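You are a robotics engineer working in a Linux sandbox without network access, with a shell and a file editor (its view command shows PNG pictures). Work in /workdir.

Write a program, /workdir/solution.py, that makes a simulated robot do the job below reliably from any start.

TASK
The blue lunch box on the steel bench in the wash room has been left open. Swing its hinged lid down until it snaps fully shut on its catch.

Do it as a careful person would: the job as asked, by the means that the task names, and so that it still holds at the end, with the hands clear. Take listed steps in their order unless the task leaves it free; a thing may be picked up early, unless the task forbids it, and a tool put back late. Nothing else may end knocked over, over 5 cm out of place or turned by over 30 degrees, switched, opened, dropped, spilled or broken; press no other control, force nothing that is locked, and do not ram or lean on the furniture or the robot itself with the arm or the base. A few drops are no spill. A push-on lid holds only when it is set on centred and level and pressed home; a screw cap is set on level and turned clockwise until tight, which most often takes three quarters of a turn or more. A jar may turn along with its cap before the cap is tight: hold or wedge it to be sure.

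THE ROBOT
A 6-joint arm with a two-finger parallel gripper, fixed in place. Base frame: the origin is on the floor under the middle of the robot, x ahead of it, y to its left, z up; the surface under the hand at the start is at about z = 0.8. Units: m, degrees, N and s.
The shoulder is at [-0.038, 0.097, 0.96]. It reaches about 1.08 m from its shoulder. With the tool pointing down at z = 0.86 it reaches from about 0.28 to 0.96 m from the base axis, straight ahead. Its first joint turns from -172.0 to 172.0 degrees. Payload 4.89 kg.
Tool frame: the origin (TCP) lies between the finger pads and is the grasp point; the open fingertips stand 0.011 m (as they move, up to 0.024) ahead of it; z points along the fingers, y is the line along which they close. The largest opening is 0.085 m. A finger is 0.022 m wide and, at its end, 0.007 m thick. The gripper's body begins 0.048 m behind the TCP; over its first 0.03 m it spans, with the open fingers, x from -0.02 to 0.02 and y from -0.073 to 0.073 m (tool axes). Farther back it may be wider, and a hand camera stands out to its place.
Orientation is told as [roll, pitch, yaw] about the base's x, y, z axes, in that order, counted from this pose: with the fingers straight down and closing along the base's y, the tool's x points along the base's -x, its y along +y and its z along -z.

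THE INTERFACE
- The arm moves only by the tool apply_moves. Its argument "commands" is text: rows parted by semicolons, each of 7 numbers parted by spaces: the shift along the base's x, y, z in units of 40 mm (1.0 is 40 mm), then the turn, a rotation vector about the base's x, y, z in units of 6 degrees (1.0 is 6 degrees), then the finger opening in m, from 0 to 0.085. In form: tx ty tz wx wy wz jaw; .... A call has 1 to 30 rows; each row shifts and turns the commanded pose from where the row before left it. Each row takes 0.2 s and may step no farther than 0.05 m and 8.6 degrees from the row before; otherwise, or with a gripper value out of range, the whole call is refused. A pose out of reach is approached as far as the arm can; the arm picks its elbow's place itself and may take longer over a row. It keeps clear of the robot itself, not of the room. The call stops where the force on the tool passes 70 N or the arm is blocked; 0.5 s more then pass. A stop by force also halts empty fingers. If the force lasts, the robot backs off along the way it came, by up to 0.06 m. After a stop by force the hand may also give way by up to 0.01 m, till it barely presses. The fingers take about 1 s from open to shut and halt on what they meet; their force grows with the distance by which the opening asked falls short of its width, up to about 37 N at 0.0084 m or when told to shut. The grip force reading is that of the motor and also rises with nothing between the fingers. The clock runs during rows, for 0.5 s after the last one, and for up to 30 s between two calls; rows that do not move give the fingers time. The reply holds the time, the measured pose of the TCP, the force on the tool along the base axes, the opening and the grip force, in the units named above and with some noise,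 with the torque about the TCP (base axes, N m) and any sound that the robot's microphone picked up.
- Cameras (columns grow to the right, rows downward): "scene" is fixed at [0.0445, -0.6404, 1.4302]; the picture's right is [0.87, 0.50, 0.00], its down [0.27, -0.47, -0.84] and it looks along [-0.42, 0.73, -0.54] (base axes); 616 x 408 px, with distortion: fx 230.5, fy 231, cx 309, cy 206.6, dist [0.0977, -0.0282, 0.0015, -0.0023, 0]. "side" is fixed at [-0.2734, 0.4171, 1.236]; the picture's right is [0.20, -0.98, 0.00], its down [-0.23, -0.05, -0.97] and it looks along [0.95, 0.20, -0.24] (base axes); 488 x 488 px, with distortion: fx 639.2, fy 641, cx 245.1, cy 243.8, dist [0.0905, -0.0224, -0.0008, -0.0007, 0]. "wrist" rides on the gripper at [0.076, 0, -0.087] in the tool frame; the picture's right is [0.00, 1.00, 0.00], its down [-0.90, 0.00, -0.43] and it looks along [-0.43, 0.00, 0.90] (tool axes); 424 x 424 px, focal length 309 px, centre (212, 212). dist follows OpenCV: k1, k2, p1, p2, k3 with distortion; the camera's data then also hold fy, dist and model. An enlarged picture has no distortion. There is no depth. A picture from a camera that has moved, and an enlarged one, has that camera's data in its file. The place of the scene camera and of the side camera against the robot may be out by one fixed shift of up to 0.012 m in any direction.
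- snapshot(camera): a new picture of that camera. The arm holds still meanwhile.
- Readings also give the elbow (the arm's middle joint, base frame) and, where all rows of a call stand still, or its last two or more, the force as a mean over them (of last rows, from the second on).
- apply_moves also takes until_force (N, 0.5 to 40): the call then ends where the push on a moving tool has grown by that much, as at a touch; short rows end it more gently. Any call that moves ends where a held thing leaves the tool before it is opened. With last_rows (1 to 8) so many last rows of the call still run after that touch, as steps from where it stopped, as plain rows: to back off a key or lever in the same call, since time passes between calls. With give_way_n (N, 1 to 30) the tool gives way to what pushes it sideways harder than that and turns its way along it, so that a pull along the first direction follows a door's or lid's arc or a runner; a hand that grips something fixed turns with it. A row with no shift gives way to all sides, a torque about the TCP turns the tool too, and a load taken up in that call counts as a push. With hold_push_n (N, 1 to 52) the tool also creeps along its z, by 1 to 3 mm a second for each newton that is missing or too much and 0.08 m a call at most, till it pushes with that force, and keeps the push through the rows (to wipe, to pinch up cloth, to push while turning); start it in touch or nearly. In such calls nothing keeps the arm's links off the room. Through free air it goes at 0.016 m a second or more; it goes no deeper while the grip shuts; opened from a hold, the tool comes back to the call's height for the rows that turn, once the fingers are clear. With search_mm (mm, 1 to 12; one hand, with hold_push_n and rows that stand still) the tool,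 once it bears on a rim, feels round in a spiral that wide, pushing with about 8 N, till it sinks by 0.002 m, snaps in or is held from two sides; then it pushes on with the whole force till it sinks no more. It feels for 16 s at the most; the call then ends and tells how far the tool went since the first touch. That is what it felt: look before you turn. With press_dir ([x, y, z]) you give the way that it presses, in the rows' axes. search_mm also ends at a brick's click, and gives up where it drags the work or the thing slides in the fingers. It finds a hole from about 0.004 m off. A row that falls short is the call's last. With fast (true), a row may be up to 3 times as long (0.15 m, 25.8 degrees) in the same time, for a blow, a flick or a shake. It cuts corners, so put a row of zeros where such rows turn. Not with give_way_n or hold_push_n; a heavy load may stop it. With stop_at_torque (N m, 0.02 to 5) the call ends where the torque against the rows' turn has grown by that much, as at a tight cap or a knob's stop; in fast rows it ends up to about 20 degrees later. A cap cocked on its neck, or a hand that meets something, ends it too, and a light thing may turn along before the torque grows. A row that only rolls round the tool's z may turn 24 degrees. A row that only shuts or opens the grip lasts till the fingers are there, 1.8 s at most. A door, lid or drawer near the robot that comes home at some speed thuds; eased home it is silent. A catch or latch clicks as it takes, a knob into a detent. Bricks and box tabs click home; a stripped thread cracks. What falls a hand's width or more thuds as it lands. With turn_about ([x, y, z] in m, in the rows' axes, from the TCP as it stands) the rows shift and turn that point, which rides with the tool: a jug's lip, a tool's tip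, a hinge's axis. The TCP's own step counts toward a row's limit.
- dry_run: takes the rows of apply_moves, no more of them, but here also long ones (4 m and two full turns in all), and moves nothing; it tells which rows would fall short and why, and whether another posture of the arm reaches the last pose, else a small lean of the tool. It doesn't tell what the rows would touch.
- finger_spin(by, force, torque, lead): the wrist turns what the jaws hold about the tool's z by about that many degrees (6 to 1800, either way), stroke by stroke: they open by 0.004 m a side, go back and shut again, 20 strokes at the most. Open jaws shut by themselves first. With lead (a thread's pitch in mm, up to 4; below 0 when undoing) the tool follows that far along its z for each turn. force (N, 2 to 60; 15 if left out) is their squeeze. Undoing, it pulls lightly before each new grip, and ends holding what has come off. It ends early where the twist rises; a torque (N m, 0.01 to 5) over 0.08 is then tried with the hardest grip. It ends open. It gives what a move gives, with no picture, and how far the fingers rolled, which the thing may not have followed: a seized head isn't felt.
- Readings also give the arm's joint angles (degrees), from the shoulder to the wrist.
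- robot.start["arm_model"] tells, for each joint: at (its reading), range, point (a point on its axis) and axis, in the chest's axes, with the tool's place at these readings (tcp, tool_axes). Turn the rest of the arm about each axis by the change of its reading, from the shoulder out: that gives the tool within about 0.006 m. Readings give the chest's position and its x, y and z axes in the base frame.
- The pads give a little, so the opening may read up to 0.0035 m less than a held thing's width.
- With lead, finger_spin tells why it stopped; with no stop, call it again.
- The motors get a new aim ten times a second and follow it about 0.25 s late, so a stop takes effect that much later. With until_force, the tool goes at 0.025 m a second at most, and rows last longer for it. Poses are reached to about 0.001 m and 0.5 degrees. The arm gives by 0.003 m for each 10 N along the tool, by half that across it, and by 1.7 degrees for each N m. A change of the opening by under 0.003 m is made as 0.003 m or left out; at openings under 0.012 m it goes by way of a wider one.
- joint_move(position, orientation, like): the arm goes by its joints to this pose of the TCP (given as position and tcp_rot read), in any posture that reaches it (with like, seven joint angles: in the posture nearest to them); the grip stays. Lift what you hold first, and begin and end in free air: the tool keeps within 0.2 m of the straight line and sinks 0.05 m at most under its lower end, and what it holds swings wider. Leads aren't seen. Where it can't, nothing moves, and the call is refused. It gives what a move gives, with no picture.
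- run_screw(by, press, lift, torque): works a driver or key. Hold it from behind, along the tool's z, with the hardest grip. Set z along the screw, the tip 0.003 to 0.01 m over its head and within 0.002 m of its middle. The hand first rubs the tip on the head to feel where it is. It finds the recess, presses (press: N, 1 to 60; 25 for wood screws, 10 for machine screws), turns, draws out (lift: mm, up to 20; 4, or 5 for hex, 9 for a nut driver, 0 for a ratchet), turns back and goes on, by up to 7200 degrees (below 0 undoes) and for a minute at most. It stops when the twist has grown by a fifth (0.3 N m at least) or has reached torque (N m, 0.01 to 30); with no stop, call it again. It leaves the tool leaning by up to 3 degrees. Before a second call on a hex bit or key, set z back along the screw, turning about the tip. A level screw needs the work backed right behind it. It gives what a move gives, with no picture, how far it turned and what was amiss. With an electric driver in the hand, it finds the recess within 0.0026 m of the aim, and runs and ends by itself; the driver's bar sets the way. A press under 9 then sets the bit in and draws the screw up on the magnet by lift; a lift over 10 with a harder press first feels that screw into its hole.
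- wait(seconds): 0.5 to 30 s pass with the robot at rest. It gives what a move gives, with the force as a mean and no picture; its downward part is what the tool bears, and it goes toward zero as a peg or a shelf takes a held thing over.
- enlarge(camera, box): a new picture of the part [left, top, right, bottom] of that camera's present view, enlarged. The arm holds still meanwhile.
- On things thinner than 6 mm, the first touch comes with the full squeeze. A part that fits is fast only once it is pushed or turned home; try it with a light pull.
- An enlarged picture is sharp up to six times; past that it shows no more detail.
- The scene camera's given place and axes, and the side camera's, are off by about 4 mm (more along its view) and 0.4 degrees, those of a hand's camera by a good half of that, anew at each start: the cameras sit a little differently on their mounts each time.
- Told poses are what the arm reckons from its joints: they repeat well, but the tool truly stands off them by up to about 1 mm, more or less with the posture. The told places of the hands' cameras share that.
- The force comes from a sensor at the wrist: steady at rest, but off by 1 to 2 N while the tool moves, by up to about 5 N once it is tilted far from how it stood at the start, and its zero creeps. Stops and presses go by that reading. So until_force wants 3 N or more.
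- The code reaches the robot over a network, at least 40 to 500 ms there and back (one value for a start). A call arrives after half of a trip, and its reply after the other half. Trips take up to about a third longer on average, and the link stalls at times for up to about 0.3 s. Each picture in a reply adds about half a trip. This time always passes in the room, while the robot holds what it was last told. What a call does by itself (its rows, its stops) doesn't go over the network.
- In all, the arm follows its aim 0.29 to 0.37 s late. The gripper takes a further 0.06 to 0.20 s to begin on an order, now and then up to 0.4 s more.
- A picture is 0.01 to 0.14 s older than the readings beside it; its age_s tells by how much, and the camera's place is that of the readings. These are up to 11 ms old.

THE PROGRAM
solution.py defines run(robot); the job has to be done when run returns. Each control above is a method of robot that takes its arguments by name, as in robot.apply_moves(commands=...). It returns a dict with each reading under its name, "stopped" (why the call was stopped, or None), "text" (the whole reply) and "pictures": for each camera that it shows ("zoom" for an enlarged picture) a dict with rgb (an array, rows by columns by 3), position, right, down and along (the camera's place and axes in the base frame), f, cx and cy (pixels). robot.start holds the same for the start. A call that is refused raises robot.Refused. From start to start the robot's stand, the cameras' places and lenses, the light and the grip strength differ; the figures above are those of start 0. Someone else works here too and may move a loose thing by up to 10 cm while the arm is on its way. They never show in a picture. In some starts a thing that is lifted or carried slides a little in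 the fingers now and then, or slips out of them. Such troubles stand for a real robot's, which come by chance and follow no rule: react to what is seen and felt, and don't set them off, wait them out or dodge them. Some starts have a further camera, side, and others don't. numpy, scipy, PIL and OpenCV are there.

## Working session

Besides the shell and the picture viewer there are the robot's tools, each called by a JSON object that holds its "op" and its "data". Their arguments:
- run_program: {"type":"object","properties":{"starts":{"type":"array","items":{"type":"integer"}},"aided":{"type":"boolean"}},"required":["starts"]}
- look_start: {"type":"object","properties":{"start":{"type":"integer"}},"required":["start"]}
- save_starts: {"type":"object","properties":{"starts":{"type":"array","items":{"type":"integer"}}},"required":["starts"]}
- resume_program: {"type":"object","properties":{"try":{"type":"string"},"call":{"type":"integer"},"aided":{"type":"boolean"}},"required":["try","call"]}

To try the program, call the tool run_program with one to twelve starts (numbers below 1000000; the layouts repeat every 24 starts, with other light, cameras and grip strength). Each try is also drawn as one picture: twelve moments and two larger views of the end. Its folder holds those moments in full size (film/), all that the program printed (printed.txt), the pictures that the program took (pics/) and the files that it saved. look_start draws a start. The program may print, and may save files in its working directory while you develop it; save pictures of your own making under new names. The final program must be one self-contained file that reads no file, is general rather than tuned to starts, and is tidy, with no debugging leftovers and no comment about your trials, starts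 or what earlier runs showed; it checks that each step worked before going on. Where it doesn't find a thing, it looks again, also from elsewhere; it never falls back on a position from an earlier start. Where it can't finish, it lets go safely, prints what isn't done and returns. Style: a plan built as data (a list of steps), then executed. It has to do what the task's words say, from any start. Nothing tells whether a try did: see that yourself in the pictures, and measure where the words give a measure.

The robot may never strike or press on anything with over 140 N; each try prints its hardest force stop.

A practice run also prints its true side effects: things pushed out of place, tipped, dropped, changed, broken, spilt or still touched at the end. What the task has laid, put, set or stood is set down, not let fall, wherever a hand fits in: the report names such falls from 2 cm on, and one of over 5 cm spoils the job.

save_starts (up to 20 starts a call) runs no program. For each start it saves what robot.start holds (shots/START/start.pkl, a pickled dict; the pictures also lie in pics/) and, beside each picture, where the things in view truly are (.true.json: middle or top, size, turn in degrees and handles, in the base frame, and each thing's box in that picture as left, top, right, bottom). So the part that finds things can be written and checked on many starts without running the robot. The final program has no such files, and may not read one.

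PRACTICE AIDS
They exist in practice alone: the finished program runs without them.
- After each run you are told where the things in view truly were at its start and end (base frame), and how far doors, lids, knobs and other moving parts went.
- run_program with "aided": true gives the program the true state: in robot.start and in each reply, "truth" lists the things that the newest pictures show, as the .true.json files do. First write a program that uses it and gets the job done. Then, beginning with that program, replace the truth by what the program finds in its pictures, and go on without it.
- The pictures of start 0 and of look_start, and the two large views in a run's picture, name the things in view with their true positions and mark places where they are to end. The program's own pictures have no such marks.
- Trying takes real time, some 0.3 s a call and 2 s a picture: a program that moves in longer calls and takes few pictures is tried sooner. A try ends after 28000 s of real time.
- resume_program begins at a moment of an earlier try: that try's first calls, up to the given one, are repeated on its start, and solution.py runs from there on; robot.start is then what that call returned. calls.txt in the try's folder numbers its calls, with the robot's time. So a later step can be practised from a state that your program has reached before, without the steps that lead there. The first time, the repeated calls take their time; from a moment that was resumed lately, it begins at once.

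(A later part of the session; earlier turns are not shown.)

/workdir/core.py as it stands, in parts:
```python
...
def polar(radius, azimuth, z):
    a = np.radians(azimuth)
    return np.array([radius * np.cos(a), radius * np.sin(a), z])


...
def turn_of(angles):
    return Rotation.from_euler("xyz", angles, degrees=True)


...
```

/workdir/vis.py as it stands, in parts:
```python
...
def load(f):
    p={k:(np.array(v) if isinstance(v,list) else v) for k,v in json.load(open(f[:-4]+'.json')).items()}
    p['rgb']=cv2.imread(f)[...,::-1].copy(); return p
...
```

View /workdir/runs/011_start19/film.png

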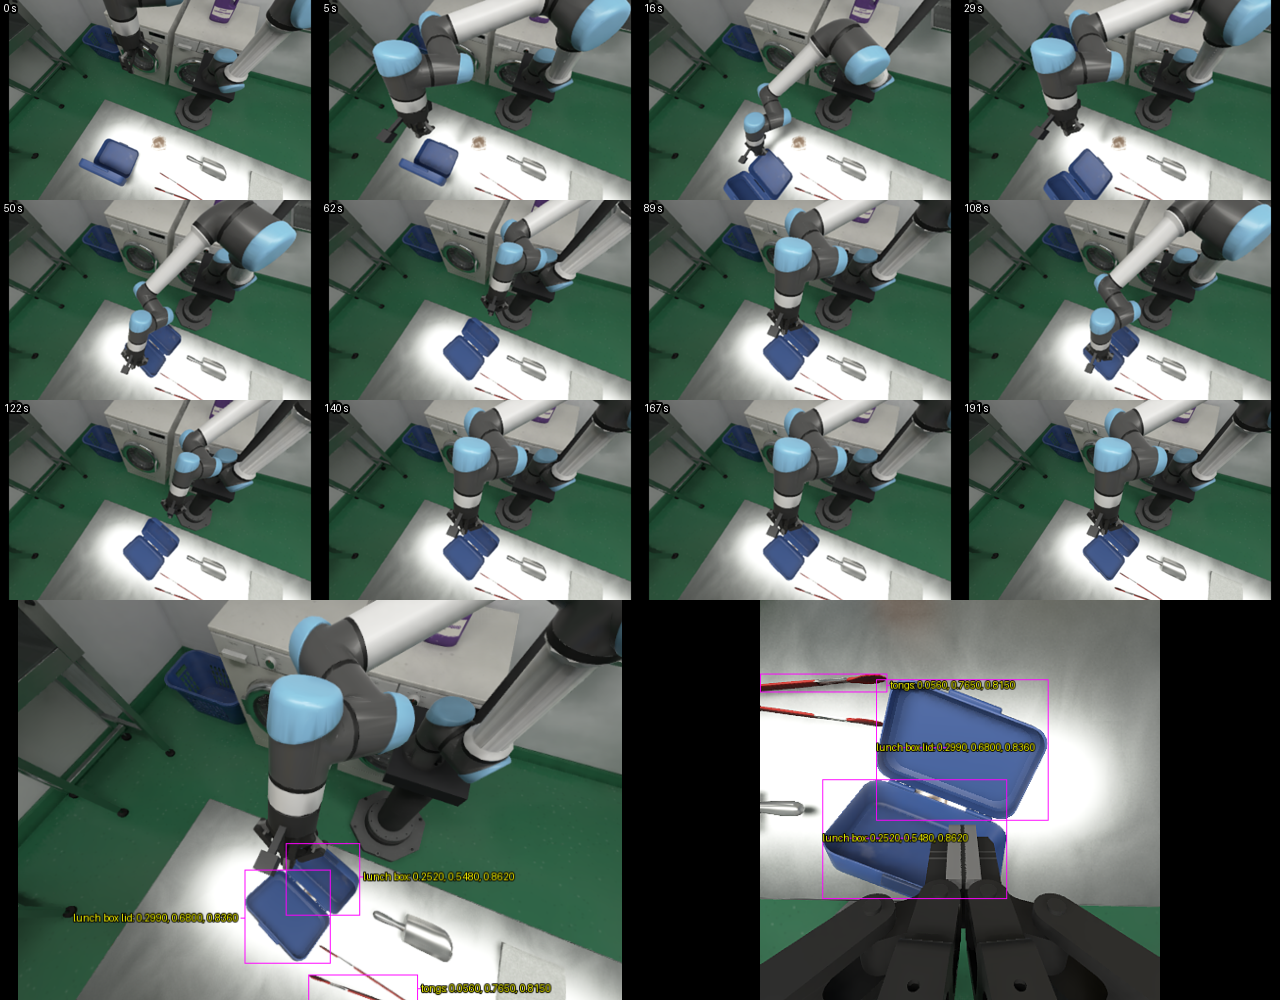

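```bash
cd /workdir && cat core.py
```

```text
"""Shut the blue lunch box: find it, swing its lid down, press it onto its catch, check it."""
from dataclasses import dataclass, replace
from typing import Callable

import cv2
import numpy as np
from scipy import ndimage
from scipy.optimize import least_squares
from scipy.spatial.transform import Rotation

# The lunch box in its own frame: x along the hinge, y from catch to hinge, z up from the bench.
HALF_LENGTH, HALF_WIDTH, CORNER = 0.103, 0.0675, 0.025
HINGE = np.array([0.0, 0.071, 0.044])
LID_TOP = 0.071
LID_DOWN = 15.0             # degrees: a lid below this is pressed rather than swung
PRESS_OFFSET = 0.042        # from the lid's middle toward the catch, still over the box's foot
SWING_RADIUS = 0.118        # of the fingertips about the hinge
SWING_LEAD = 0.05           # by which the swing begins behind the lid
SWING_END = 27.0            # degrees, with the fingertips just over the lowered lid
PRESS_FORCES = (12, 22, 32, 42, 52)
LEVEL_WITHIN = 0.0014       # the most that a shut lid's two ends differ in height

# The robot and its bench.
BENCH_Z = 0.8
TRAVEL_Z = 1.11             # fingertip height that clears what stands on the bench
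TIP = 0.026                 # shut fingertips ahead of the TCP
TILTS = (25.0, 35.0, 45.0)  # outward leans of the hand; a larger one reaches farther
HEADING = 25.0              # the lean points this far left of outward, for the last joint's range
UP = np.array([0.0, 0.0, 1.0])
# What the shut fingers hide from the wrist camera, in focal lengths from the picture's centre.
FINGER_OUTLINE = np.array([(-0.17, 0.03), (0.17, 0.03), (0.19, 0.24), (0.31, 0.25), (0.75, 0.47),
                           (0.75, 0.75), (-0.75, 0.75), (-0.75, 0.47), (-0.31, 0.25), (-0.19, 0.24)])
MAX_SETBACKS = 8


class StepFailed(Exception):
    """A step's check did not pass."""


# ---------------------------------------------------------------- the box's shape

def rounded_outline(inset, z):
    """The box's rounded rectangle at height z, drawn in by inset."""
    arc = np.radians(np.linspace(0, 90, 5))
    quarter = (np.array([HALF_LENGTH, HALF_WIDTH]) - CORNER
               + (CORNER - inset) * np.c_[np.cos(arc), np.sin(arc)])
    ring = np.vstack([quarter * signs for signs in ((1, 1), (-1, 1), (-1, -1), (1, -1))])
    return np.c_[ring, np.full(len(ring), z)]


TRAY = np.vstack([rounded_outline(0.007, 0.0), rounded_outline(0.0, 0.043)])
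LID = np.vstack([rounded_outline(0.001, 0.044), rounded_outline(0.001, 0.065),
                 rounded_outline(0.005, LID_TOP)])


@dataclass(frozen=True)
class Box:
    """The middle of the box's foot, its turn about z and its lid's angle (degrees)."""
    x: float
    y: float
    z: float
    yaw: float
    lid: float

    @property
    def foot(self):
        return np.array([self.x, self.y, self.z])

    def to_base(self, points):
        c, s = np.cos(np.radians(self.yaw)), np.sin(np.radians(self.yaw))
        return np.asarray(points) @ np.array([[c, s, 0], [-s, c, 0], [0, 0, 1]]) + self.foot

    def parts(self):
        """The corner points of the tray and of the lid, both convex, in the base frame."""
        c, s = np.cos(np.radians(self.lid)), np.sin(np.radians(self.lid))
        lid = (LID - HINGE) @ np.array([[1, 0, 0], [0, c, -s], [0, s, c]]) + HINGE
        return self.to_base(TRAY), self.to_base(lid)

    def distance_to(self, other):
        """How far the lid's corners lie from those of another box, on average."""
        return np.linalg.norm(self.parts()[1] - other.parts()[1], axis=1).mean()

    def swing_path(self):
        """Places for the fingertips: level from behind the lid's top edge, then round the hinge."""
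        overhang = max(LID_TOP - HINGE[2] - 2 * HALF_WIDTH * np.cos(np.radians(self.lid)), 0)
        angles = np.radians(np.linspace(90, SWING_END, 10))
        arc = SWING_RADIUS * np.c_[np.zeros(10), -np.cos(angles), np.sin(angles)]
        return list(self.to_base(HINGE + np.vstack([[0, overhang + SWING_LEAD, SWING_RADIUS], arc])))

    def lid_point(self, y):
        """A place on the middle line of the shut lid's top."""
        return self.to_base([0, y, LID_TOP])


# ---------------------------------------------------------------- seeing

def project(picture, points):
    """The pixels at which a camera sees these points of the base frame."""
    rays = points - picture["position"]
    depth = np.maximum(rays @ picture["along"], 1e-3)
    x, y = rays @ picture["right"] / depth, rays @ picture["down"] / depth
    k1, k2, p1, p2, k3 = picture.get("dist", np.zeros(5))
    r2 = np.minimum(x * x + y * y, 2.5)
    radial = 1 + r2 * (k1 + r2 * (k2 + r2 * k3))
    x, y = (x * radial + 2 * p1 * x * y + p2 * (r2 + 2 * x * x),
            y * radial + 2 * p2 * x * y + p1 * (r2 + 2 * y * y))
    return np.stack([picture["cx"] + picture["f"] * x,
                     picture["cy"] + picture.get("fy", picture["f"]) * y], axis=-1) - 0.5


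def point_at_height(picture, pixel, z):
    ray = (picture["along"] + (pixel[0] - picture["cx"]) / picture["f"] * picture["right"]
           + (pixel[1] - picture["cy"]) / picture["f"] * picture["down"])
    return picture["position"] + ray * (z - picture["position"][2]) / ray[2]


def blue_mask(picture):
    """Pixels of deep blue, and overexposed blue that adjoins them; the colour cast is taken out."""
    image = cv2.GaussianBlur(picture["rgb"].astype(np.float32), (0, 0), 1.0)
    most, least = image.max(axis=2), image.min(axis=2)
    greys = image[(least > 0.75 * most) & (least > 30) & (most < 200)]
    bright = image[..., 2] > 205
    if len(greys) > 1000:
        image /= np.median(greys / greys.mean(axis=1, keepdims=True), axis=0)
    red, green, blue = cv2.split(image)
    deep = (blue - np.maximum(red, green) > 0.16 * (blue + 15)) & (blue - green > green - red)
    glaring = bright & (blue - red > 32) & (blue - green > 12)
    return ndimage.binary_propagation(deep, mask=deep | glaring)


def blue_share(picture, mask, points):
    """For each row of points, the share of those in view that are blue, and the share in view."""
    pixels = np.rint(np.clip(project(picture, points), -1, 1e4)).astype(int)
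    last = np.array(mask.shape[::-1]) - 1
    in_view = ((pixels >= 0) & (pixels <= last)).all(axis=-1)
    pixels = np.clip(pixels, 0, last)
    blue = mask[pixels[..., 1], pixels[..., 0]] & in_view
    return blue.sum(axis=1) / np.maximum(in_view.sum(axis=1), 1), in_view.mean(axis=1)


def polar(radius, azimuth, z):
    a = np.radians(azimuth)
    return np.array([radius * np.cos(a), radius * np.sin(a), z])


def azimuth_of(point):
    return np.degrees(np.arctan2(point[1], point[0]))


def likely_places(pictures, azimuth, count=3):
    """Places at bench height where the cameras see a box-sized blue thing, the best first."""
    places = np.array([polar(radius, azimuth + turn, BENCH_Z)
                       for radius in np.arange(0.4, 1.08, 0.025) for turn in np.arange(-70, 71, 2)])
    core = np.array([polar(r, a, 0.03) for r in (0.02, 0.055) for a in range(0, 360, 45)])
    around = np.array([polar(0.17, a, 0.0) for a in range(0, 360, 20)])
    score = np.zeros(len(places))
    for picture in pictures:
        mask = blue_mask(picture)
        blue_core, in_view = blue_share(picture, mask, places[:, None] + core)
        blue_around, _ = blue_share(picture, mask, places[:, None] + around)
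        score += in_view * (blue_core * (1 - blue_around) - 0.15)
    found = []
    while len(found) < count and score.max() > 0.1:
        found.append(places[score.argmax()])
        score[np.linalg.norm(places - found[-1], axis=1) < 0.2] = 0
    return found


class WristView:
    """The blue patch in a wrist picture, and how the box's outline agrees with it.

    The patch is the largest blue thing in view or, if a box is expected, all that meets its outline.
    """

    def __init__(self, picture, expected=None):
        self.picture = picture
        blue = ndimage.binary_opening(blue_mask(picture))
        hidden = np.ones(blue.shape, np.uint8)
        hidden[3:-3, 3:-3] = 0
        fingers = FINGER_OUTLINE * picture["f"] + (picture["cx"], picture["cy"])
        self.hidden = cv2.fillPoly(hidden, [fingers.astype(np.int32)], 1) > 0
        labels, _ = ndimage.label(ndimage.binary_dilation(blue, iterations=4))
        if expected:
            chosen = np.unique(labels[blue & self.silhouette(expected)])
        else:
            chosen = np.bincount(labels[blue & ~self.hidden], minlength=1).argmax()
        self.patch = ndimage.binary_fill_holes(blue & np.isin(labels, chosen))
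        rim = self.patch & ~ndimage.binary_erosion(self.patch) & ~self.hidden
        self.edge = np.argwhere(rim)[::3, ::-1].astype(float)
        self.area = (self.patch & ~self.hidden).sum()
        self.outside = ndimage.distance_transform_edt(~(self.patch | self.hidden))

    def outlines(self, box):
        corners = [project(self.picture, part) for part in box.parts()]
        return corners, [c[cv2.convexHull(c.astype(np.float32), returnPoints=False)[:, 0]] for c in corners]

    def misfit(self, box):
        """In pixels: the patch's edge off the outline, and the box's corners outside the patch."""
        corners, hulls = self.outlines(box)
        gaps = []
        for hull in hulls:
            sides = np.roll(hull, -1, axis=0) - hull
            normals = sides[:, ::-1] * (1, -1) / np.linalg.norm(sides, axis=1, keepdims=True)
            gaps.append((self.edge @ normals.T - (normals * hull).sum(axis=1)).max(axis=1))
        stray = ndimage.map_coordinates(self.outside, np.vstack(corners).T[::-1], order=1, mode="nearest")
        return np.r_[np.min(gaps, axis=0) + 0.5, 0.5 * stray]

    def silhouette(self, box):
        drawn = np.zeros(self.hidden.shape, np.uint8)
        for hull in self.outlines(box)[1]:
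            cv2.fillConvexPoly(drawn, np.rint(np.clip(hull, -1e4, 1e4)).astype(np.int32), 1)
        return drawn > 0

    def overlap(self, box):
        """Intersection over union of the silhouette and the patch, where nothing hides them."""
        drawn, seen = self.silhouette(box), ~self.hidden
        return (drawn & self.patch & seen).sum() / max(((drawn | self.patch) & seen).sum(), 1)

    def fit(self, guess, slack, effort=40):
        """The box that suits the patch; slack tells how far each value may stray for one pixel."""
        start = np.array([guess.x, guess.y, guess.z, guess.yaw, guess.lid])
        unit = np.array([0.001, 0.001, 0.001, 0.5, 0.5])

        def residuals(change):
            box = Box(*(start + change * unit))
            return np.r_[self.misfit(box), change * unit / slack, min(box.lid, 0), max(box.lid - 110, 0)]

        result = least_squares(residuals, np.zeros(5), loss="soft_l1", f_scale=2.0, max_nfev=effort, ftol=1e-3)
        return Box(*(start + result.x * unit).tolist()), result.cost

    def middle(self):
        """Roughly where the patch stands on the bench."""
        return point_at_height(self.picture, ndimage.center_of_mass(self.patch)[::-1], BENCH_Z + 0.06)

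    def measure(self, likely_yaw):
        """The box, whichever way it and its lid are turned; None if the patch isn't shaped like it.

        A lowered lid looks alike from both ends, so then the end nearer to likely_yaw is taken.
        """
        slack = np.array([1.0, 1.0, 0.002, 1e3, 1e3])
        x, y, _ = self.middle()
        seeds = [Box(x, y, BENCH_Z, yaw, lid) for lid in (3, 45, 90) for yaw in range(0, 360, 45)]
        rough = sorted((self.fit(seed, slack, effort=10) for seed in seeds), key=lambda fit: fit[1])
        box, _ = min((self.fit(replace(seed, z=BENCH_Z), slack) for seed, _ in rough[:4]), key=lambda fit: fit[1])
        if box.lid <= LID_DOWN:
            yaw = likely_yaw + (box.yaw - likely_yaw + 90) % 180 - 90
            box, _ = self.fit(Box(box.x, box.y, BENCH_Z, yaw, 3), slack)
        return box if self.overlap(box) > 0.88 else None

    def confirms(self, box):
        """Whether the box still stands as it was measured."""
        now, _ = self.fit(box, np.array([0.005, 0.005, 0.001, 0.5, 0.5]))
        print(f"   [confirm moved {now.distance_to(box):.4f} overlap {self.overlap(now):.3f} area {self.area}]")
        return now.distance_to(box) < 0.015 and self.overlap(now) > 0.8


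# ---------------------------------------------------------------- moving

def turn_of(angles):
    return Rotation.from_euler("xyz", angles, degrees=True)


def hand_angles(place, tilt):
    """The hand leaning outward toward a place, with its camera on the upper side, facing down."""
    return np.array([0.0, tilt, azimuth_of(place) + HEADING - 180])


class Hand:
    """Moves the shut fingertips, and listens for the catch."""

    def __init__(self, robot):
        self.robot = robot
        self.angles = np.array(robot.start["tcp_rot"], float)
        self.clicked = False
        self.note(robot.start)

    def note(self, reply):
        """Take in a reply's sounds and readings."""
        self.clicked |= any(line.startswith("heard") and "click" in line for line in reply["text"].splitlines())
        if "position" in reply:
            self.angles += (np.array(reply["tcp_rot"]) - self.angles + 180) % 360 - 180
            self.tip = np.array(reply["position"]) + turn_of(self.angles).apply(-TIP * UP)
            self.force = np.array(reply["ft_force"])
        return reply

    def picture(self, camera):
        return self.note(self.robot.snapshot(camera=camera))["pictures"][camera]

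    def rows(self, tips, angles, step, turn_step=7.5):
        """Rows that take the fingertips through tips, turning the hand on the way to the first."""
        poses = [(self.tip, self.angles)]
        for tip in tips:
            tip0, angles0 = poses[-1]
            count = int(max(np.linalg.norm(tip - tip0) / step, np.linalg.norm(angles - angles0) / turn_step)) + 1
            poses += [(tip0 + (tip - tip0) * part, angles0 + (angles - angles0) * part)
                      for part in np.arange(1, count + 1) / count]
        turns = turn_of([pose[1] for pose in poses])
        tcps = np.array([pose[0] for pose in poses]) + turns.apply(TIP * UP)
        return np.c_[np.diff(tcps, axis=0) / 0.04, (turns[1:] * turns[:-1].inv()).as_rotvec(degrees=True) / 6]

    @staticmethod
    def text(rows):
        return "; ".join(" ".join(f"{value:.4f}" for value in row) + " 0" for row in rows)

    def run_rows(self, rows, **options):
        """Run the rows, 30 a call; the reason if they were stopped, else None."""
        for first in range(0, len(rows), 30):
            reply = self.note(self.robot.apply_moves(commands=self.text(rows[first:first + 30]), **options))
            if reply["stopped"]:
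                return reply["stopped"]
        return None

    def reachable_angles(self, place, tips):
        """The least lean of the hand with which the arm reaches all these fingertip places."""
        for tilt in TILTS:
            angles = hand_angles(place, tilt)
            rows = self.rows(tips, angles, step=0.2, turn_step=30)
            if "every row is in reach" in self.note(self.robot.dry_run(commands=self.text(rows)))["text"]:
                return angles
        raise StepFailed("the arm does not reach there")

    def go(self, tips, angles, step=0.04, **options):
        """Move through tips and make sure that the hand arrived."""
        stopped = self.run_rows(self.rows(tips, angles, step), **options)
        if stopped or np.linalg.norm(self.tip - tips[-1]) > 0.008:
            raise StepFailed(f"the hand did not arrive ({stopped or 'it fell short'})")

    def shift_up(self, distance, step, **options):
        count = int(abs(distance) / step) + 1
        return self.run_rows(np.tile([0, 0, distance / count / 0.04, 0, 0, 0], (count, 1)), **options)

    def touch_down(self, depth):
        """Sink slowly until the fingertips bear lightly on something; their height there."""
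        if not self.shift_up(-depth, 0.001, until_force=4):
            raise StepFailed("the fingertips met nothing where the lid should be")
        return self.tip[2]

    def push_down(self, newtons):
        self.run_rows(np.zeros((4, 6)), hold_push_n=newtons, press_dir=[0, 0, -1])

    def lift_off(self, gap):
        """Take the push off, and stand at least this far over the place that was touched."""
        goal = self.tip[2] + gap
        for _ in range(4):
            if self.tip[2] > goal - 0.002:
                return
            self.shift_up(goal - self.tip[2] + 0.0005 * max(self.force[2], 0), 0.03)

    def rise(self):
        """Go straight up to the height for travel."""
        self.lift_off(TRAVEL_Z - self.tip[2])


# ---------------------------------------------------------------- the steps

class Job:
    """The steps of the job; each raises StepFailed if its check does not pass."""

    def __init__(self, robot):
        self.hand = Hand(robot)
        self.cameras = list(robot.start["pictures"])
        self.work_azimuth = azimuth_of(self.hand.tip)
        self.box = None
        self.doubted = []

    def lid_is_up(self):
        return self.box.lid > LID_DOWN

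    def view_from_above(self, place, height):
        self.hand.rise()
        tip = np.r_[place[:2], height] - polar(0.09, azimuth_of(place) + HEADING, 0)
        self.hand.go([tip], self.hand.reachable_angles(place, [tip]))
        return WristView(self.hand.picture("wrist"))

    def sight_box(self, place):
        """Look down at a place until two measurements of the box agree; whether they did.

        The looks change height, so a larger blue thing on the floor cannot pass for the box.
        """
        earlier = self.box
        for height in (TRAVEL_Z, TRAVEL_Z + 0.07) * 3:
            view = self.view_from_above(place, height)
            if view.area < 1000:
                return False
            box = view.measure(self.box.yaw if self.box else azimuth_of(place) - 90)
            print("   [measured", box and np.round([box.x,box.y,box.z,box.yaw,box.lid,view.overlap(box)],4).tolist(), "]")
            if box and earlier and np.linalg.norm(box.foot - earlier.foot) < 0.02:
                self.box = box
                return True
            earlier, place = box, box.foot if box else view.middle()
        return False

    def places_to_look(self):
        if self.box:
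            yield self.box.foot
        yield from likely_places([self.hand.picture(name) for name in self.cameras], self.work_azimuth)
        for turn in (0, -25, -50, 25, 50):
            yield polar(0.75, self.work_azimuth + turn, BENCH_Z)

    def find_box(self):
        for place in self.places_to_look():
            try:
                if self.sight_box(place):
                    return
            except StepFailed as trouble:
                print(f"Looking elsewhere: {trouble}.")
        raise StepFailed("the lunch box was not seen")

    def check_box_in_place(self):
        """Check from close by. If a doubted place was measured anew from above, that counts for more."""
        if any(self.box.distance_to(earlier) < 0.008 for earlier in self.doubted):
            return
        if not WristView(self.hand.picture("wrist"), expected=self.box).confirms(self.box):
            self.doubted.append(self.box)
            raise StepFailed("the box is not where it was measured")

    def reach_behind_lid(self):
        path = self.box.swing_path()
        over = np.r_[path[0][:2], self.box.parts()[1][:, 2].max() + 0.05]
        angles = self.hand.reachable_angles(self.box.foot, [over] + path)
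        self.hand.go([over], angles)
        self.check_box_in_place()
        self.hand.go(path[:1], angles, step=0.005, until_force=6)
        self.check_box_in_place()

    def swing_lid(self):
        self.hand.go(self.box.swing_path()[1:], self.hand.angles, step=0.01, until_force=15)

    def check_lid_down(self):
        self.find_box()
        if self.lid_is_up():
            raise StepFailed(f"the lid still stands at {self.box.lid:.0f} degrees")

    def hover_over_lid(self, y):
        spot = self.box.lid_point(y)
        over = spot + (0.022 + (HINGE[1] - y) * np.sin(np.radians(max(self.box.lid, 0)))) * UP
        self.hand.go([over], self.hand.reachable_angles(spot, [over, spot - 0.02 * UP]), step=0.03)

    def touch_lid(self):
        return self.hand.touch_down(self.hand.tip[2] - self.box.z - LID_TOP + 0.02)

    def press_lid(self):
        """Press near the catch, harder by stages until it clicks, then once more to seat it."""
        self.hover_over_lid(-PRESS_OFFSET)
        self.check_box_in_place()
        self.touch_lid()
        for newtons in PRESS_FORCES:
            self.hand.push_down(newtons)
            print("   [push",newtons,self.hand.tip[2].round(4),self.hand.force,self.hand.clicked,"]")
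            if self.hand.clicked:
                self.hand.push_down(newtons)
                break
        self.hand.lift_off(0.012)

    def check_catch_holds(self):
        """With the push taken off, a caught lid lies level; one that rests on its catch slopes."""
        catch_end = self.touch_lid()
        self.hand.lift_off(0.02)
        self.hover_over_lid(PRESS_OFFSET)
        slope = catch_end - self.touch_lid()
        self.hand.lift_off(0.02)
        print("   [slope",round(slope,4),"]")
        if slope < -LEVEL_WITHIN:
            self.box = replace(self.box, yaw=self.box.yaw + 180)    # the higher end has the catch
        if abs(slope) > LEVEL_WITHIN:
            self.hand.clicked = False
            raise StepFailed(f"the lid's ends differ in height by {1000 * abs(slope):.1f} mm")


@dataclass(frozen=True)
class Step:
    name: str
    action: Callable
    needed: Callable = lambda job: True


PLAN = [
    Step("find the lunch box", Job.find_box),
    Step("reach behind the lid", Job.reach_behind_lid, needed=Job.lid_is_up),
    Step("swing the lid down", Job.swing_lid, needed=Job.lid_is_up),
    Step("see that the lid is down", Job.check_lid_down, needed=Job.lid_is_up),
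    Step("press the lid onto its catch", Job.press_lid),
    Step("feel that the catch holds", Job.check_catch_holds),
    Step("draw back and see that the box is shut", Job.check_lid_down),
]


def execute(plan, job, errors):
    """Run the plan's steps in order; the steps that are left when one of them fails."""
    for index, step in enumerate(plan):
        try:
            if step.needed(job):
                step.action(job)
                print(f"Done: {step.name}.")
        except errors as trouble:
            print(f"Failed to {step.name}: {trouble}.")
            return plan[index:]
    return []


def run(robot):
    job = Job(robot)
    for _ in range(MAX_SETBACKS):
        left = execute(PLAN, job, (StepFailed, robot.Refused))
        if not left:
            print("The lunch box is shut on its catch and the hand is clear.")
            return
    job.hand.rise()
    print("Not done: " + "; ".join(step.name for step in left) + ".")
```

```bash
cd /workdir && cat mkharness.py && ls && ls runs | tail -20
```

```text
import pickle,sys
cases=dict(a.split('=') for a in sys.argv[1:])
key={tuple(pickle.load(open(f'shots/{n}/start.pkl','rb'))['position']):c for n,c in cases.items()}
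open('solution.py','w').write(open('core.py').read()+f'\nCASES={key!r}\n'+'''
_run=run
def shove(job,a,b):
    h=job.hand; home,ang=h.tip.copy(),h.angles.copy(); a,b=job.box.to_base(a),job.box.to_base(b)
    back=(a-b)/np.linalg.norm(a-b)*0.015
    h.go([a+[0,0,0.2],a],ang); h.go([b],ang,step=0.006); h.go([b+back,b+back+[0,-0.03,0.2],home],ang,step=0.02)
def once(f):
    done=[]
    def g(job):
        if not done: done.append(1); f(job)
    return Step('HARNESS',g)
def run(robot):
    global likely_places
    c=min(CASES.items(),key=lambda kv:np.linalg.norm(np.array(kv[0])-robot.start['position']))[1]; print('CASE',c)
    if c=='far': PLAN.insert(1,once(lambda j:shove(j,[0.0,-0.095,0.025],[0.0,0.02,0.025])))
    if c=='left': PLAN.insert(1,once(lambda j:shove(j,[0.06,-0.095,0.025],[0.06,0.0,0.025])))
    if c=='right': PLAN.insert(1,once(lambda j:shove(j,[-0.06,-0.095,0.025],[-0.06,0.0,0.025])))
    if c=='near': PLAN.insert(1,once(lambda j:shove(j,[0.0,-0.02,0.03],[0.0,-0.13,0.03])))
    if c=='bottle': PLAN.insert(1,once(lambda j:shove(j,[0.135,-0.01,0.025],[0.01,-0.01,0.025])))
    if c=='late': PLAN.insert(4,once(lambda j:shove(j,[0.03,-0.10,0.025],[0.03,-0.01,0.025])))
    if c=='wide': PLAN.insert(1,once(lambda j:shove(j,[0.0,0.0,0.15],[0.0,0.095,0.15])))
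    if c=='sweep': likely_places=lambda *a:[]
    if c=='noside': del robot.start['pictures']['side']
    _run(robot)
''')
calib.py
core.py
devlib.py
mkharness.py
mont.py
pics
runs
shots
solution.py
start0
t_coarse.py
t_wrist.py
tab.py
tile.py
tmp
vis.py
009_start14
009_start3
009_start4
009_start5
009_start6
009_start7
009_start8
009_start9
010_start11
010_start3
010_start8
011_start15
011_start16
011_start17
011_start18
011_start19
011_start20
011_start21
011_start22
011_start32
```

```bash
cd /workdir && python3 -c "
import pickle,numpy as np
for n in (0,1,2):
    s=pickle.load(open(f'shots/{n}/start.pkl','rb'))
    print(n,s['position'])
    import json
    print(json.dumps(s['arm_model'],default=lambda a:np.round(a,4).tolist()))
"; ls runs/011_start17 runs/011_start17/film; cat runs/011_start17/printed.txt; cat runs/011_start19/printed.txt | head -40
```

```text
0 [0.3342, 0.465, 1.1485]
{"at": [45.11, 4.23, 0.0, 84.79, 89.0, 89.98, 45.12], "range": [[-170.0, 170.0], [-95.0, 112.0], [0.0, 0.0], [2.0, 164.0], [-66.0, 273.0], [-170.0, 170.0], [-175.0, 175.0]], "point": [[0.06, 0.0, 0.0], [-0.0378, 0.0974, 0.0], [-0.0378, 0.0974, 0.0], [0.0771, 0.0271, 0.4238], [0.3538, 0.3048, 0.4306], [0.2638, 0.3944, 0.4306], [0.3343, 0.4653, 0.3306]], "axis": [[0.0, 0.0, 1.0], [-0.7084, 0.7058, 0.0], [0.0, 0.0, 0.0], [-0.7084, 0.7058, 0.0], [0.7084, -0.7058, 0.0], [-0.7058, -0.7084, 0.0003], [-0.0004, 0.0, -1.0]], "slides": [false, false, false, false, false, false, false], "tcp": [0.3343, 0.4653, 0.1885], "tool_axes": [[-1.0, 0.0002, 0.0004], [0.0002, 1.0, 0.0], [-0.0004, 0.0, -1.0]]}
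1 [0.3417, 0.272, 1.2227]
{"at": [23.96, -15.33, 0.0, 91.34, 76.01, 90.0, 23.98], "range": [[-170.0, 170.0], [-95.0, 112.0], [0.0, 0.0], [2.0, 164.0], [-66.0, 273.0], [-170.0, 170.0], [-175.0, 175.0]], "point": [[0.06, 0.0, 0.0], [0.0039, 0.1261, 0.0], [0.0039, 0.1261, 0.0], [-0.0455, -0.0393, 0.4099], [0.302, 0.1152, 0.5047], [0.2504, 0.2313, 0.5047], [0.3418, 0.2719, 0.4047]], "axis": [[0.0, 0.0, 1.0], [-0.4062, 0.9138, 0.0], [0.0, 0.0, 0.0], [-0.4062, 0.9138, 0.0], [0.4062, -0.9138, 0.0], [-0.9138, -0.4062, -0.0001], [0.0001, 0.0, -1.0]], "slides": [false, false, false, false, false, false, false], "tcp": [0.3419, 0.2719, 0.2626], "tool_axes": [[-1.0, 0.0003, -0.0001], [0.0003, 1.0, 0.0], [0.0001, 0.0, -1.0]]}
2 [0.0379, 0.5591, 1.1315]
{"at": [78.42, 6.87, 0.0, 84.37, 91.32, 90.06, 78.35], "range": [[-170.0, 170.0], [-95.0, 112.0], [0.0, 0.0], [2.0, 164.0], [-66.0, 273.0], [-170.0, 170.0], [-175.0, 175.0]], "point": [[0.06, 0.0, 0.0], [-0.0752, 0.0277, 0.0], [-0.0752, 0.0277, 0.0], [0.0634, 0.0512, 0.4219], [0.142, 0.4352, 0.4134], [0.0176, 0.4607, 0.4134], [0.0378, 0.5587, 0.3136]], "axis": [[0.0, 0.0, 1.0], [-0.9796, 0.2008, 0.0], [0.0, 0.0, 0.0], [-0.9796, 0.2008, 0.0], [0.9796, -0.2008, 0.0], [-0.2008, -0.9796, -0.0013], [0.0013, 0.0011, -1.0]], "slides": [false, false, false, false, false, false, false], "tcp": [0.038, 0.5589, 0.1715], "tool_axes": [[-1.0, -0.0011, -0.0013], [-0.0011, 1.0, 0.0011], [0.0013, 0.0011, -1.0]]}
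runs/011_start17:
calls.txt
film
film.png
pics
printed.txt
solution.py

runs/011_start17/film:
00_0s.png
01_8s.png
02_24s.png
03_35s.png
04_46s.png
05_57s.png
06_70s.png
07_83s.png
08_105s.png
09_119s.png
10_133s.png
11_146s.png
CASE right
   [measured [0.43, 0.7268, 0.8033, 360.3639, 75.6211, 0.9793] ]
   [measured [0.4297, 0.7273, 0.803, 0.2137, 75.4883, 0.9637] ]
Done: find the lunch box.
Done: HARNESS.
   [confirm moved 0.1199 overlap 0.911 area 29302]
Failed to reach behind the lid: the box is not where it was measured.
   [measured [0.4339, 0.7832, 0.8062, -16.0213, 99.7315, 0.9639] ]
   [measured [0.4344, 0.7847, 0.8071, 344.1172, 103.6581, 0.9665] ]
Done: find the lunch box.
Done: HARNESS.
   [confirm moved 0.0000 overlap 0.000 area 0]
Failed to reach behind the lid: the box is not where it was measured.
   [measured [0.4344, 0.7843, 0.8065, -15.8842, 102.936, 0.9694] ]
Done: find the lunch box.
Done: HARNESS.
Done: reach behind the lid.
Failed to swing the lid down: the hand did not arrive (stopped in row 19: the force on the tool changed by as much as was asked; the commanded pose now lies on the row's line, as far along as the tool got).
   [measured [0.3981, 0.6497, 0.8026, 343.9648, 104.0363, 0.9608] ]
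   [measured [0.3971, 0.6481, 0.806, -15.9903, 104.3538, 0.9686] ]
Done: find the lunch box.
Done: HARNESS.
   [confirm moved 0.0019 overlap 0.895 area 859]
   [confirm moved 0.0033 overlap 0.754 area 308]
Failed to reach behind the lid: the box is not where it was measured.
   [measured [0.3971, 0.6478, 0.8053, 344.025, 103.028, 0.9742] ]
Done: find the lunch box.
Done: HARNESS.
Done: reach behind the lid.
Done: swing the lid down.
   [measured [0.3965, 0.6485, 0.8041, 343.7448, 2.1152, 0.9739] ]
Done: see that the lid is down.
   [confirm moved 0.0020 overlap 0.994 area 86699]
   [push 12 0.8813 [-2.2 -1.6 11.5] False ]
   [push 22 0.877 [-1.5 -5.  17.1] True ]
Done: press the lid onto its catch.
   [slope 0.0002 ]
Done: feel that the catch holds.
   [measured [0.3972, 0.6491, 0.8032, 343.6536, 0.2744, 0.9767] ]
Done: draw back and see that the box is shut.
The lunch box is shut on its catch and the hand is clear.
CASE bottle
   [measured [0.4304, 0.733, 0.8061, -0.1768, 74.9754, 0.9711] ]
   [measured [0.4295, 0.7327, 0.8052, -0.0888, 75.3354, 0.9659] ]
Done: find the lunch box.
Done: HARNESS.
   [confirm moved 0.0983 overlap 0.977 area 16693]
Failed to reach behind the lid: the box is not where it was measured.
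   [measured [0.3312, 0.7664, 0.8086, -19.9278, 102.9867, 0.9681] ]
   [measured [0.329, 0.7668, 0.8086, 339.9739, 103.8176, 0.9693] ]
Done: find the lunch box.
Done: HARNESS.
   [confirm moved 0.0042 overlap 0.934 area 2027]
   [confirm moved 0.0039 overlap 0.980 area 1530]
Done: reach behind the lid.
Done: swing the lid down.
   [measured [0.297, 0.6735, 0.8115, 160.903, 135.1753, 0.9015] ]
   [measured [0.2977, 0.6807, 0.8079, 163.3205, 130.9608, 0.9348] ]
Failed to see that the lid is down: the lid still stands at 131 degrees.
   [measured [0.2983, 0.6828, 0.8068, 164.2575, 128.6838, 0.929] ]
Done: find the lunch box.
Done: HARNESS.
   [confirm moved 0.0273 overlap 0.954 area 46027]
Failed to reach behind the lid: the box is not where it was measured.
   [measured [0.2982, 0.6824, 0.8072, 164.2902, 127.9451, 0.9311] ]
Done: find the lunch box.
Done: HARNESS.
Done: reach behind the lid.
Done: swing the lid down.
   [measured [0.2984, 0.6827, 0.8083, 164.7677, 127.6088, 0.9238] ]
Failed to see that the lid is down: the lid still stands at 128 degrees.
   [measured [0.2987, 0.6818, 0.8057, 163.8687, 128.7158, 0.9292] ]
Done: find the lunch box.
Done: HARNESS.
Done: reach behind the lid.
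Done: swing the lid down.
   [measured [0.2995, 0.6819, 0.8065, 163.6275, 128.8858, 0.9278] ]
Failed to see that the lid is down: the lid still stands at 129 degrees.
   [measured [0.2988, 0.6827, 0.8065, 164.0641, 128.5429, 0.9279] ]
Done: find the lunch box.
Done: HARNESS.
```

```bash
cd /workdir && cat > reach.py <<'EOF'
import pickle,numpy as np
from scipy.spatial.transform import Rotation as R
from scipy.optimize import least_squares
import core
s=pickle.load(open('shots/0/start.pkl','rb')); m=s['arm_model']
at=np.array(m['at']);P=np.array(m['point']);A=np.array(m['axis']);rng=np.array(m['range'])
idx=[0,1,3,4,5,6]
T0=np.array(m['tool_axes']).T; p0=np.array(m['tcp'])
def fk(q):
    p,T=p0.copy(),T0.copy()
    for j,a in reversed(list(zip(idx,q))):
        r=R.from_rotvec(A[j]/np.linalg.norm(A[j])*np.radians(a-at[j])).as_matrix()
        p=P[j]+r@(p-P[j]);T=r@T
    return p+[0,0,0.96],T
BASE=np.diag([-1.,1,-1])
def ik(tip,rot,q0=None):
    T=rot.as_matrix()@BASE; p=tip-core.TIP*T[:,2]
    def res(q):
        pp,TT=fk(q); return np.r_[(pp-p)*1000,R.from_matrix(TT@T.T).as_rotvec()*200]
    best=None
    for q6 in (150,-150,0):
        q=np.array([55,40,40,60,90,q6]) if q0 is None else q0
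        r=least_squares(res,q,bounds=(rng[idx,0]+2,rng[idx,1]-2),max_nfev=60)
        if best is None or r.cost<best.cost: best=r
        if best.cost<0.1: break
    return best.cost<0.1,best.x
if __name__=='__main__':
    for tilt in (0,15,25,35,45,55):
        for head in (25,10):
            lo,hi=0.8,1.3
            for _ in range(8):
                r=(lo+hi)/2; tip=core.polar(r,63,0.962)
                ok,q=ik(tip,core.turn_of([0,tilt,60+head-180]))
                if ok: lo=r;qq=q
                else: hi=r
            print(tilt,head,round(lo,3),qq.round(0))
EOF
python3 reach.py
```

```text
0 25 0.905 [ 58.  68.   7.  74.  90. 153.]
0 10 0.905 [ 58.  68.   7.  74.  90. 168.]
15 25 0.98 [ 56.  71.   4.  88.  83. 152.]
15 10 0.984 [ 57.  71.   4.  90.  87. 168.]
25 25 1.025 [ 55.  73.   4.  99.  78. 152.]
25 10 1.03 [ 57.  73.   5. 102.  85. 168.]
35 25 1.064 [ 54.  75.   6. 112.  73. 154.]
35 10 1.071 [ 57.  76.   4. 115.  82. 169.]
45 25 1.095 [ 53.  78.   6. 125.  68. 156.]
45 10 1.103 [ 56.  78.   8. 130.  80. 170.]
55 25 1.116 [ 52.  82.   6. 138.  64. 160.]
55 10 1.126 [ 56.  82.   5. 142.  79. 172.]
```

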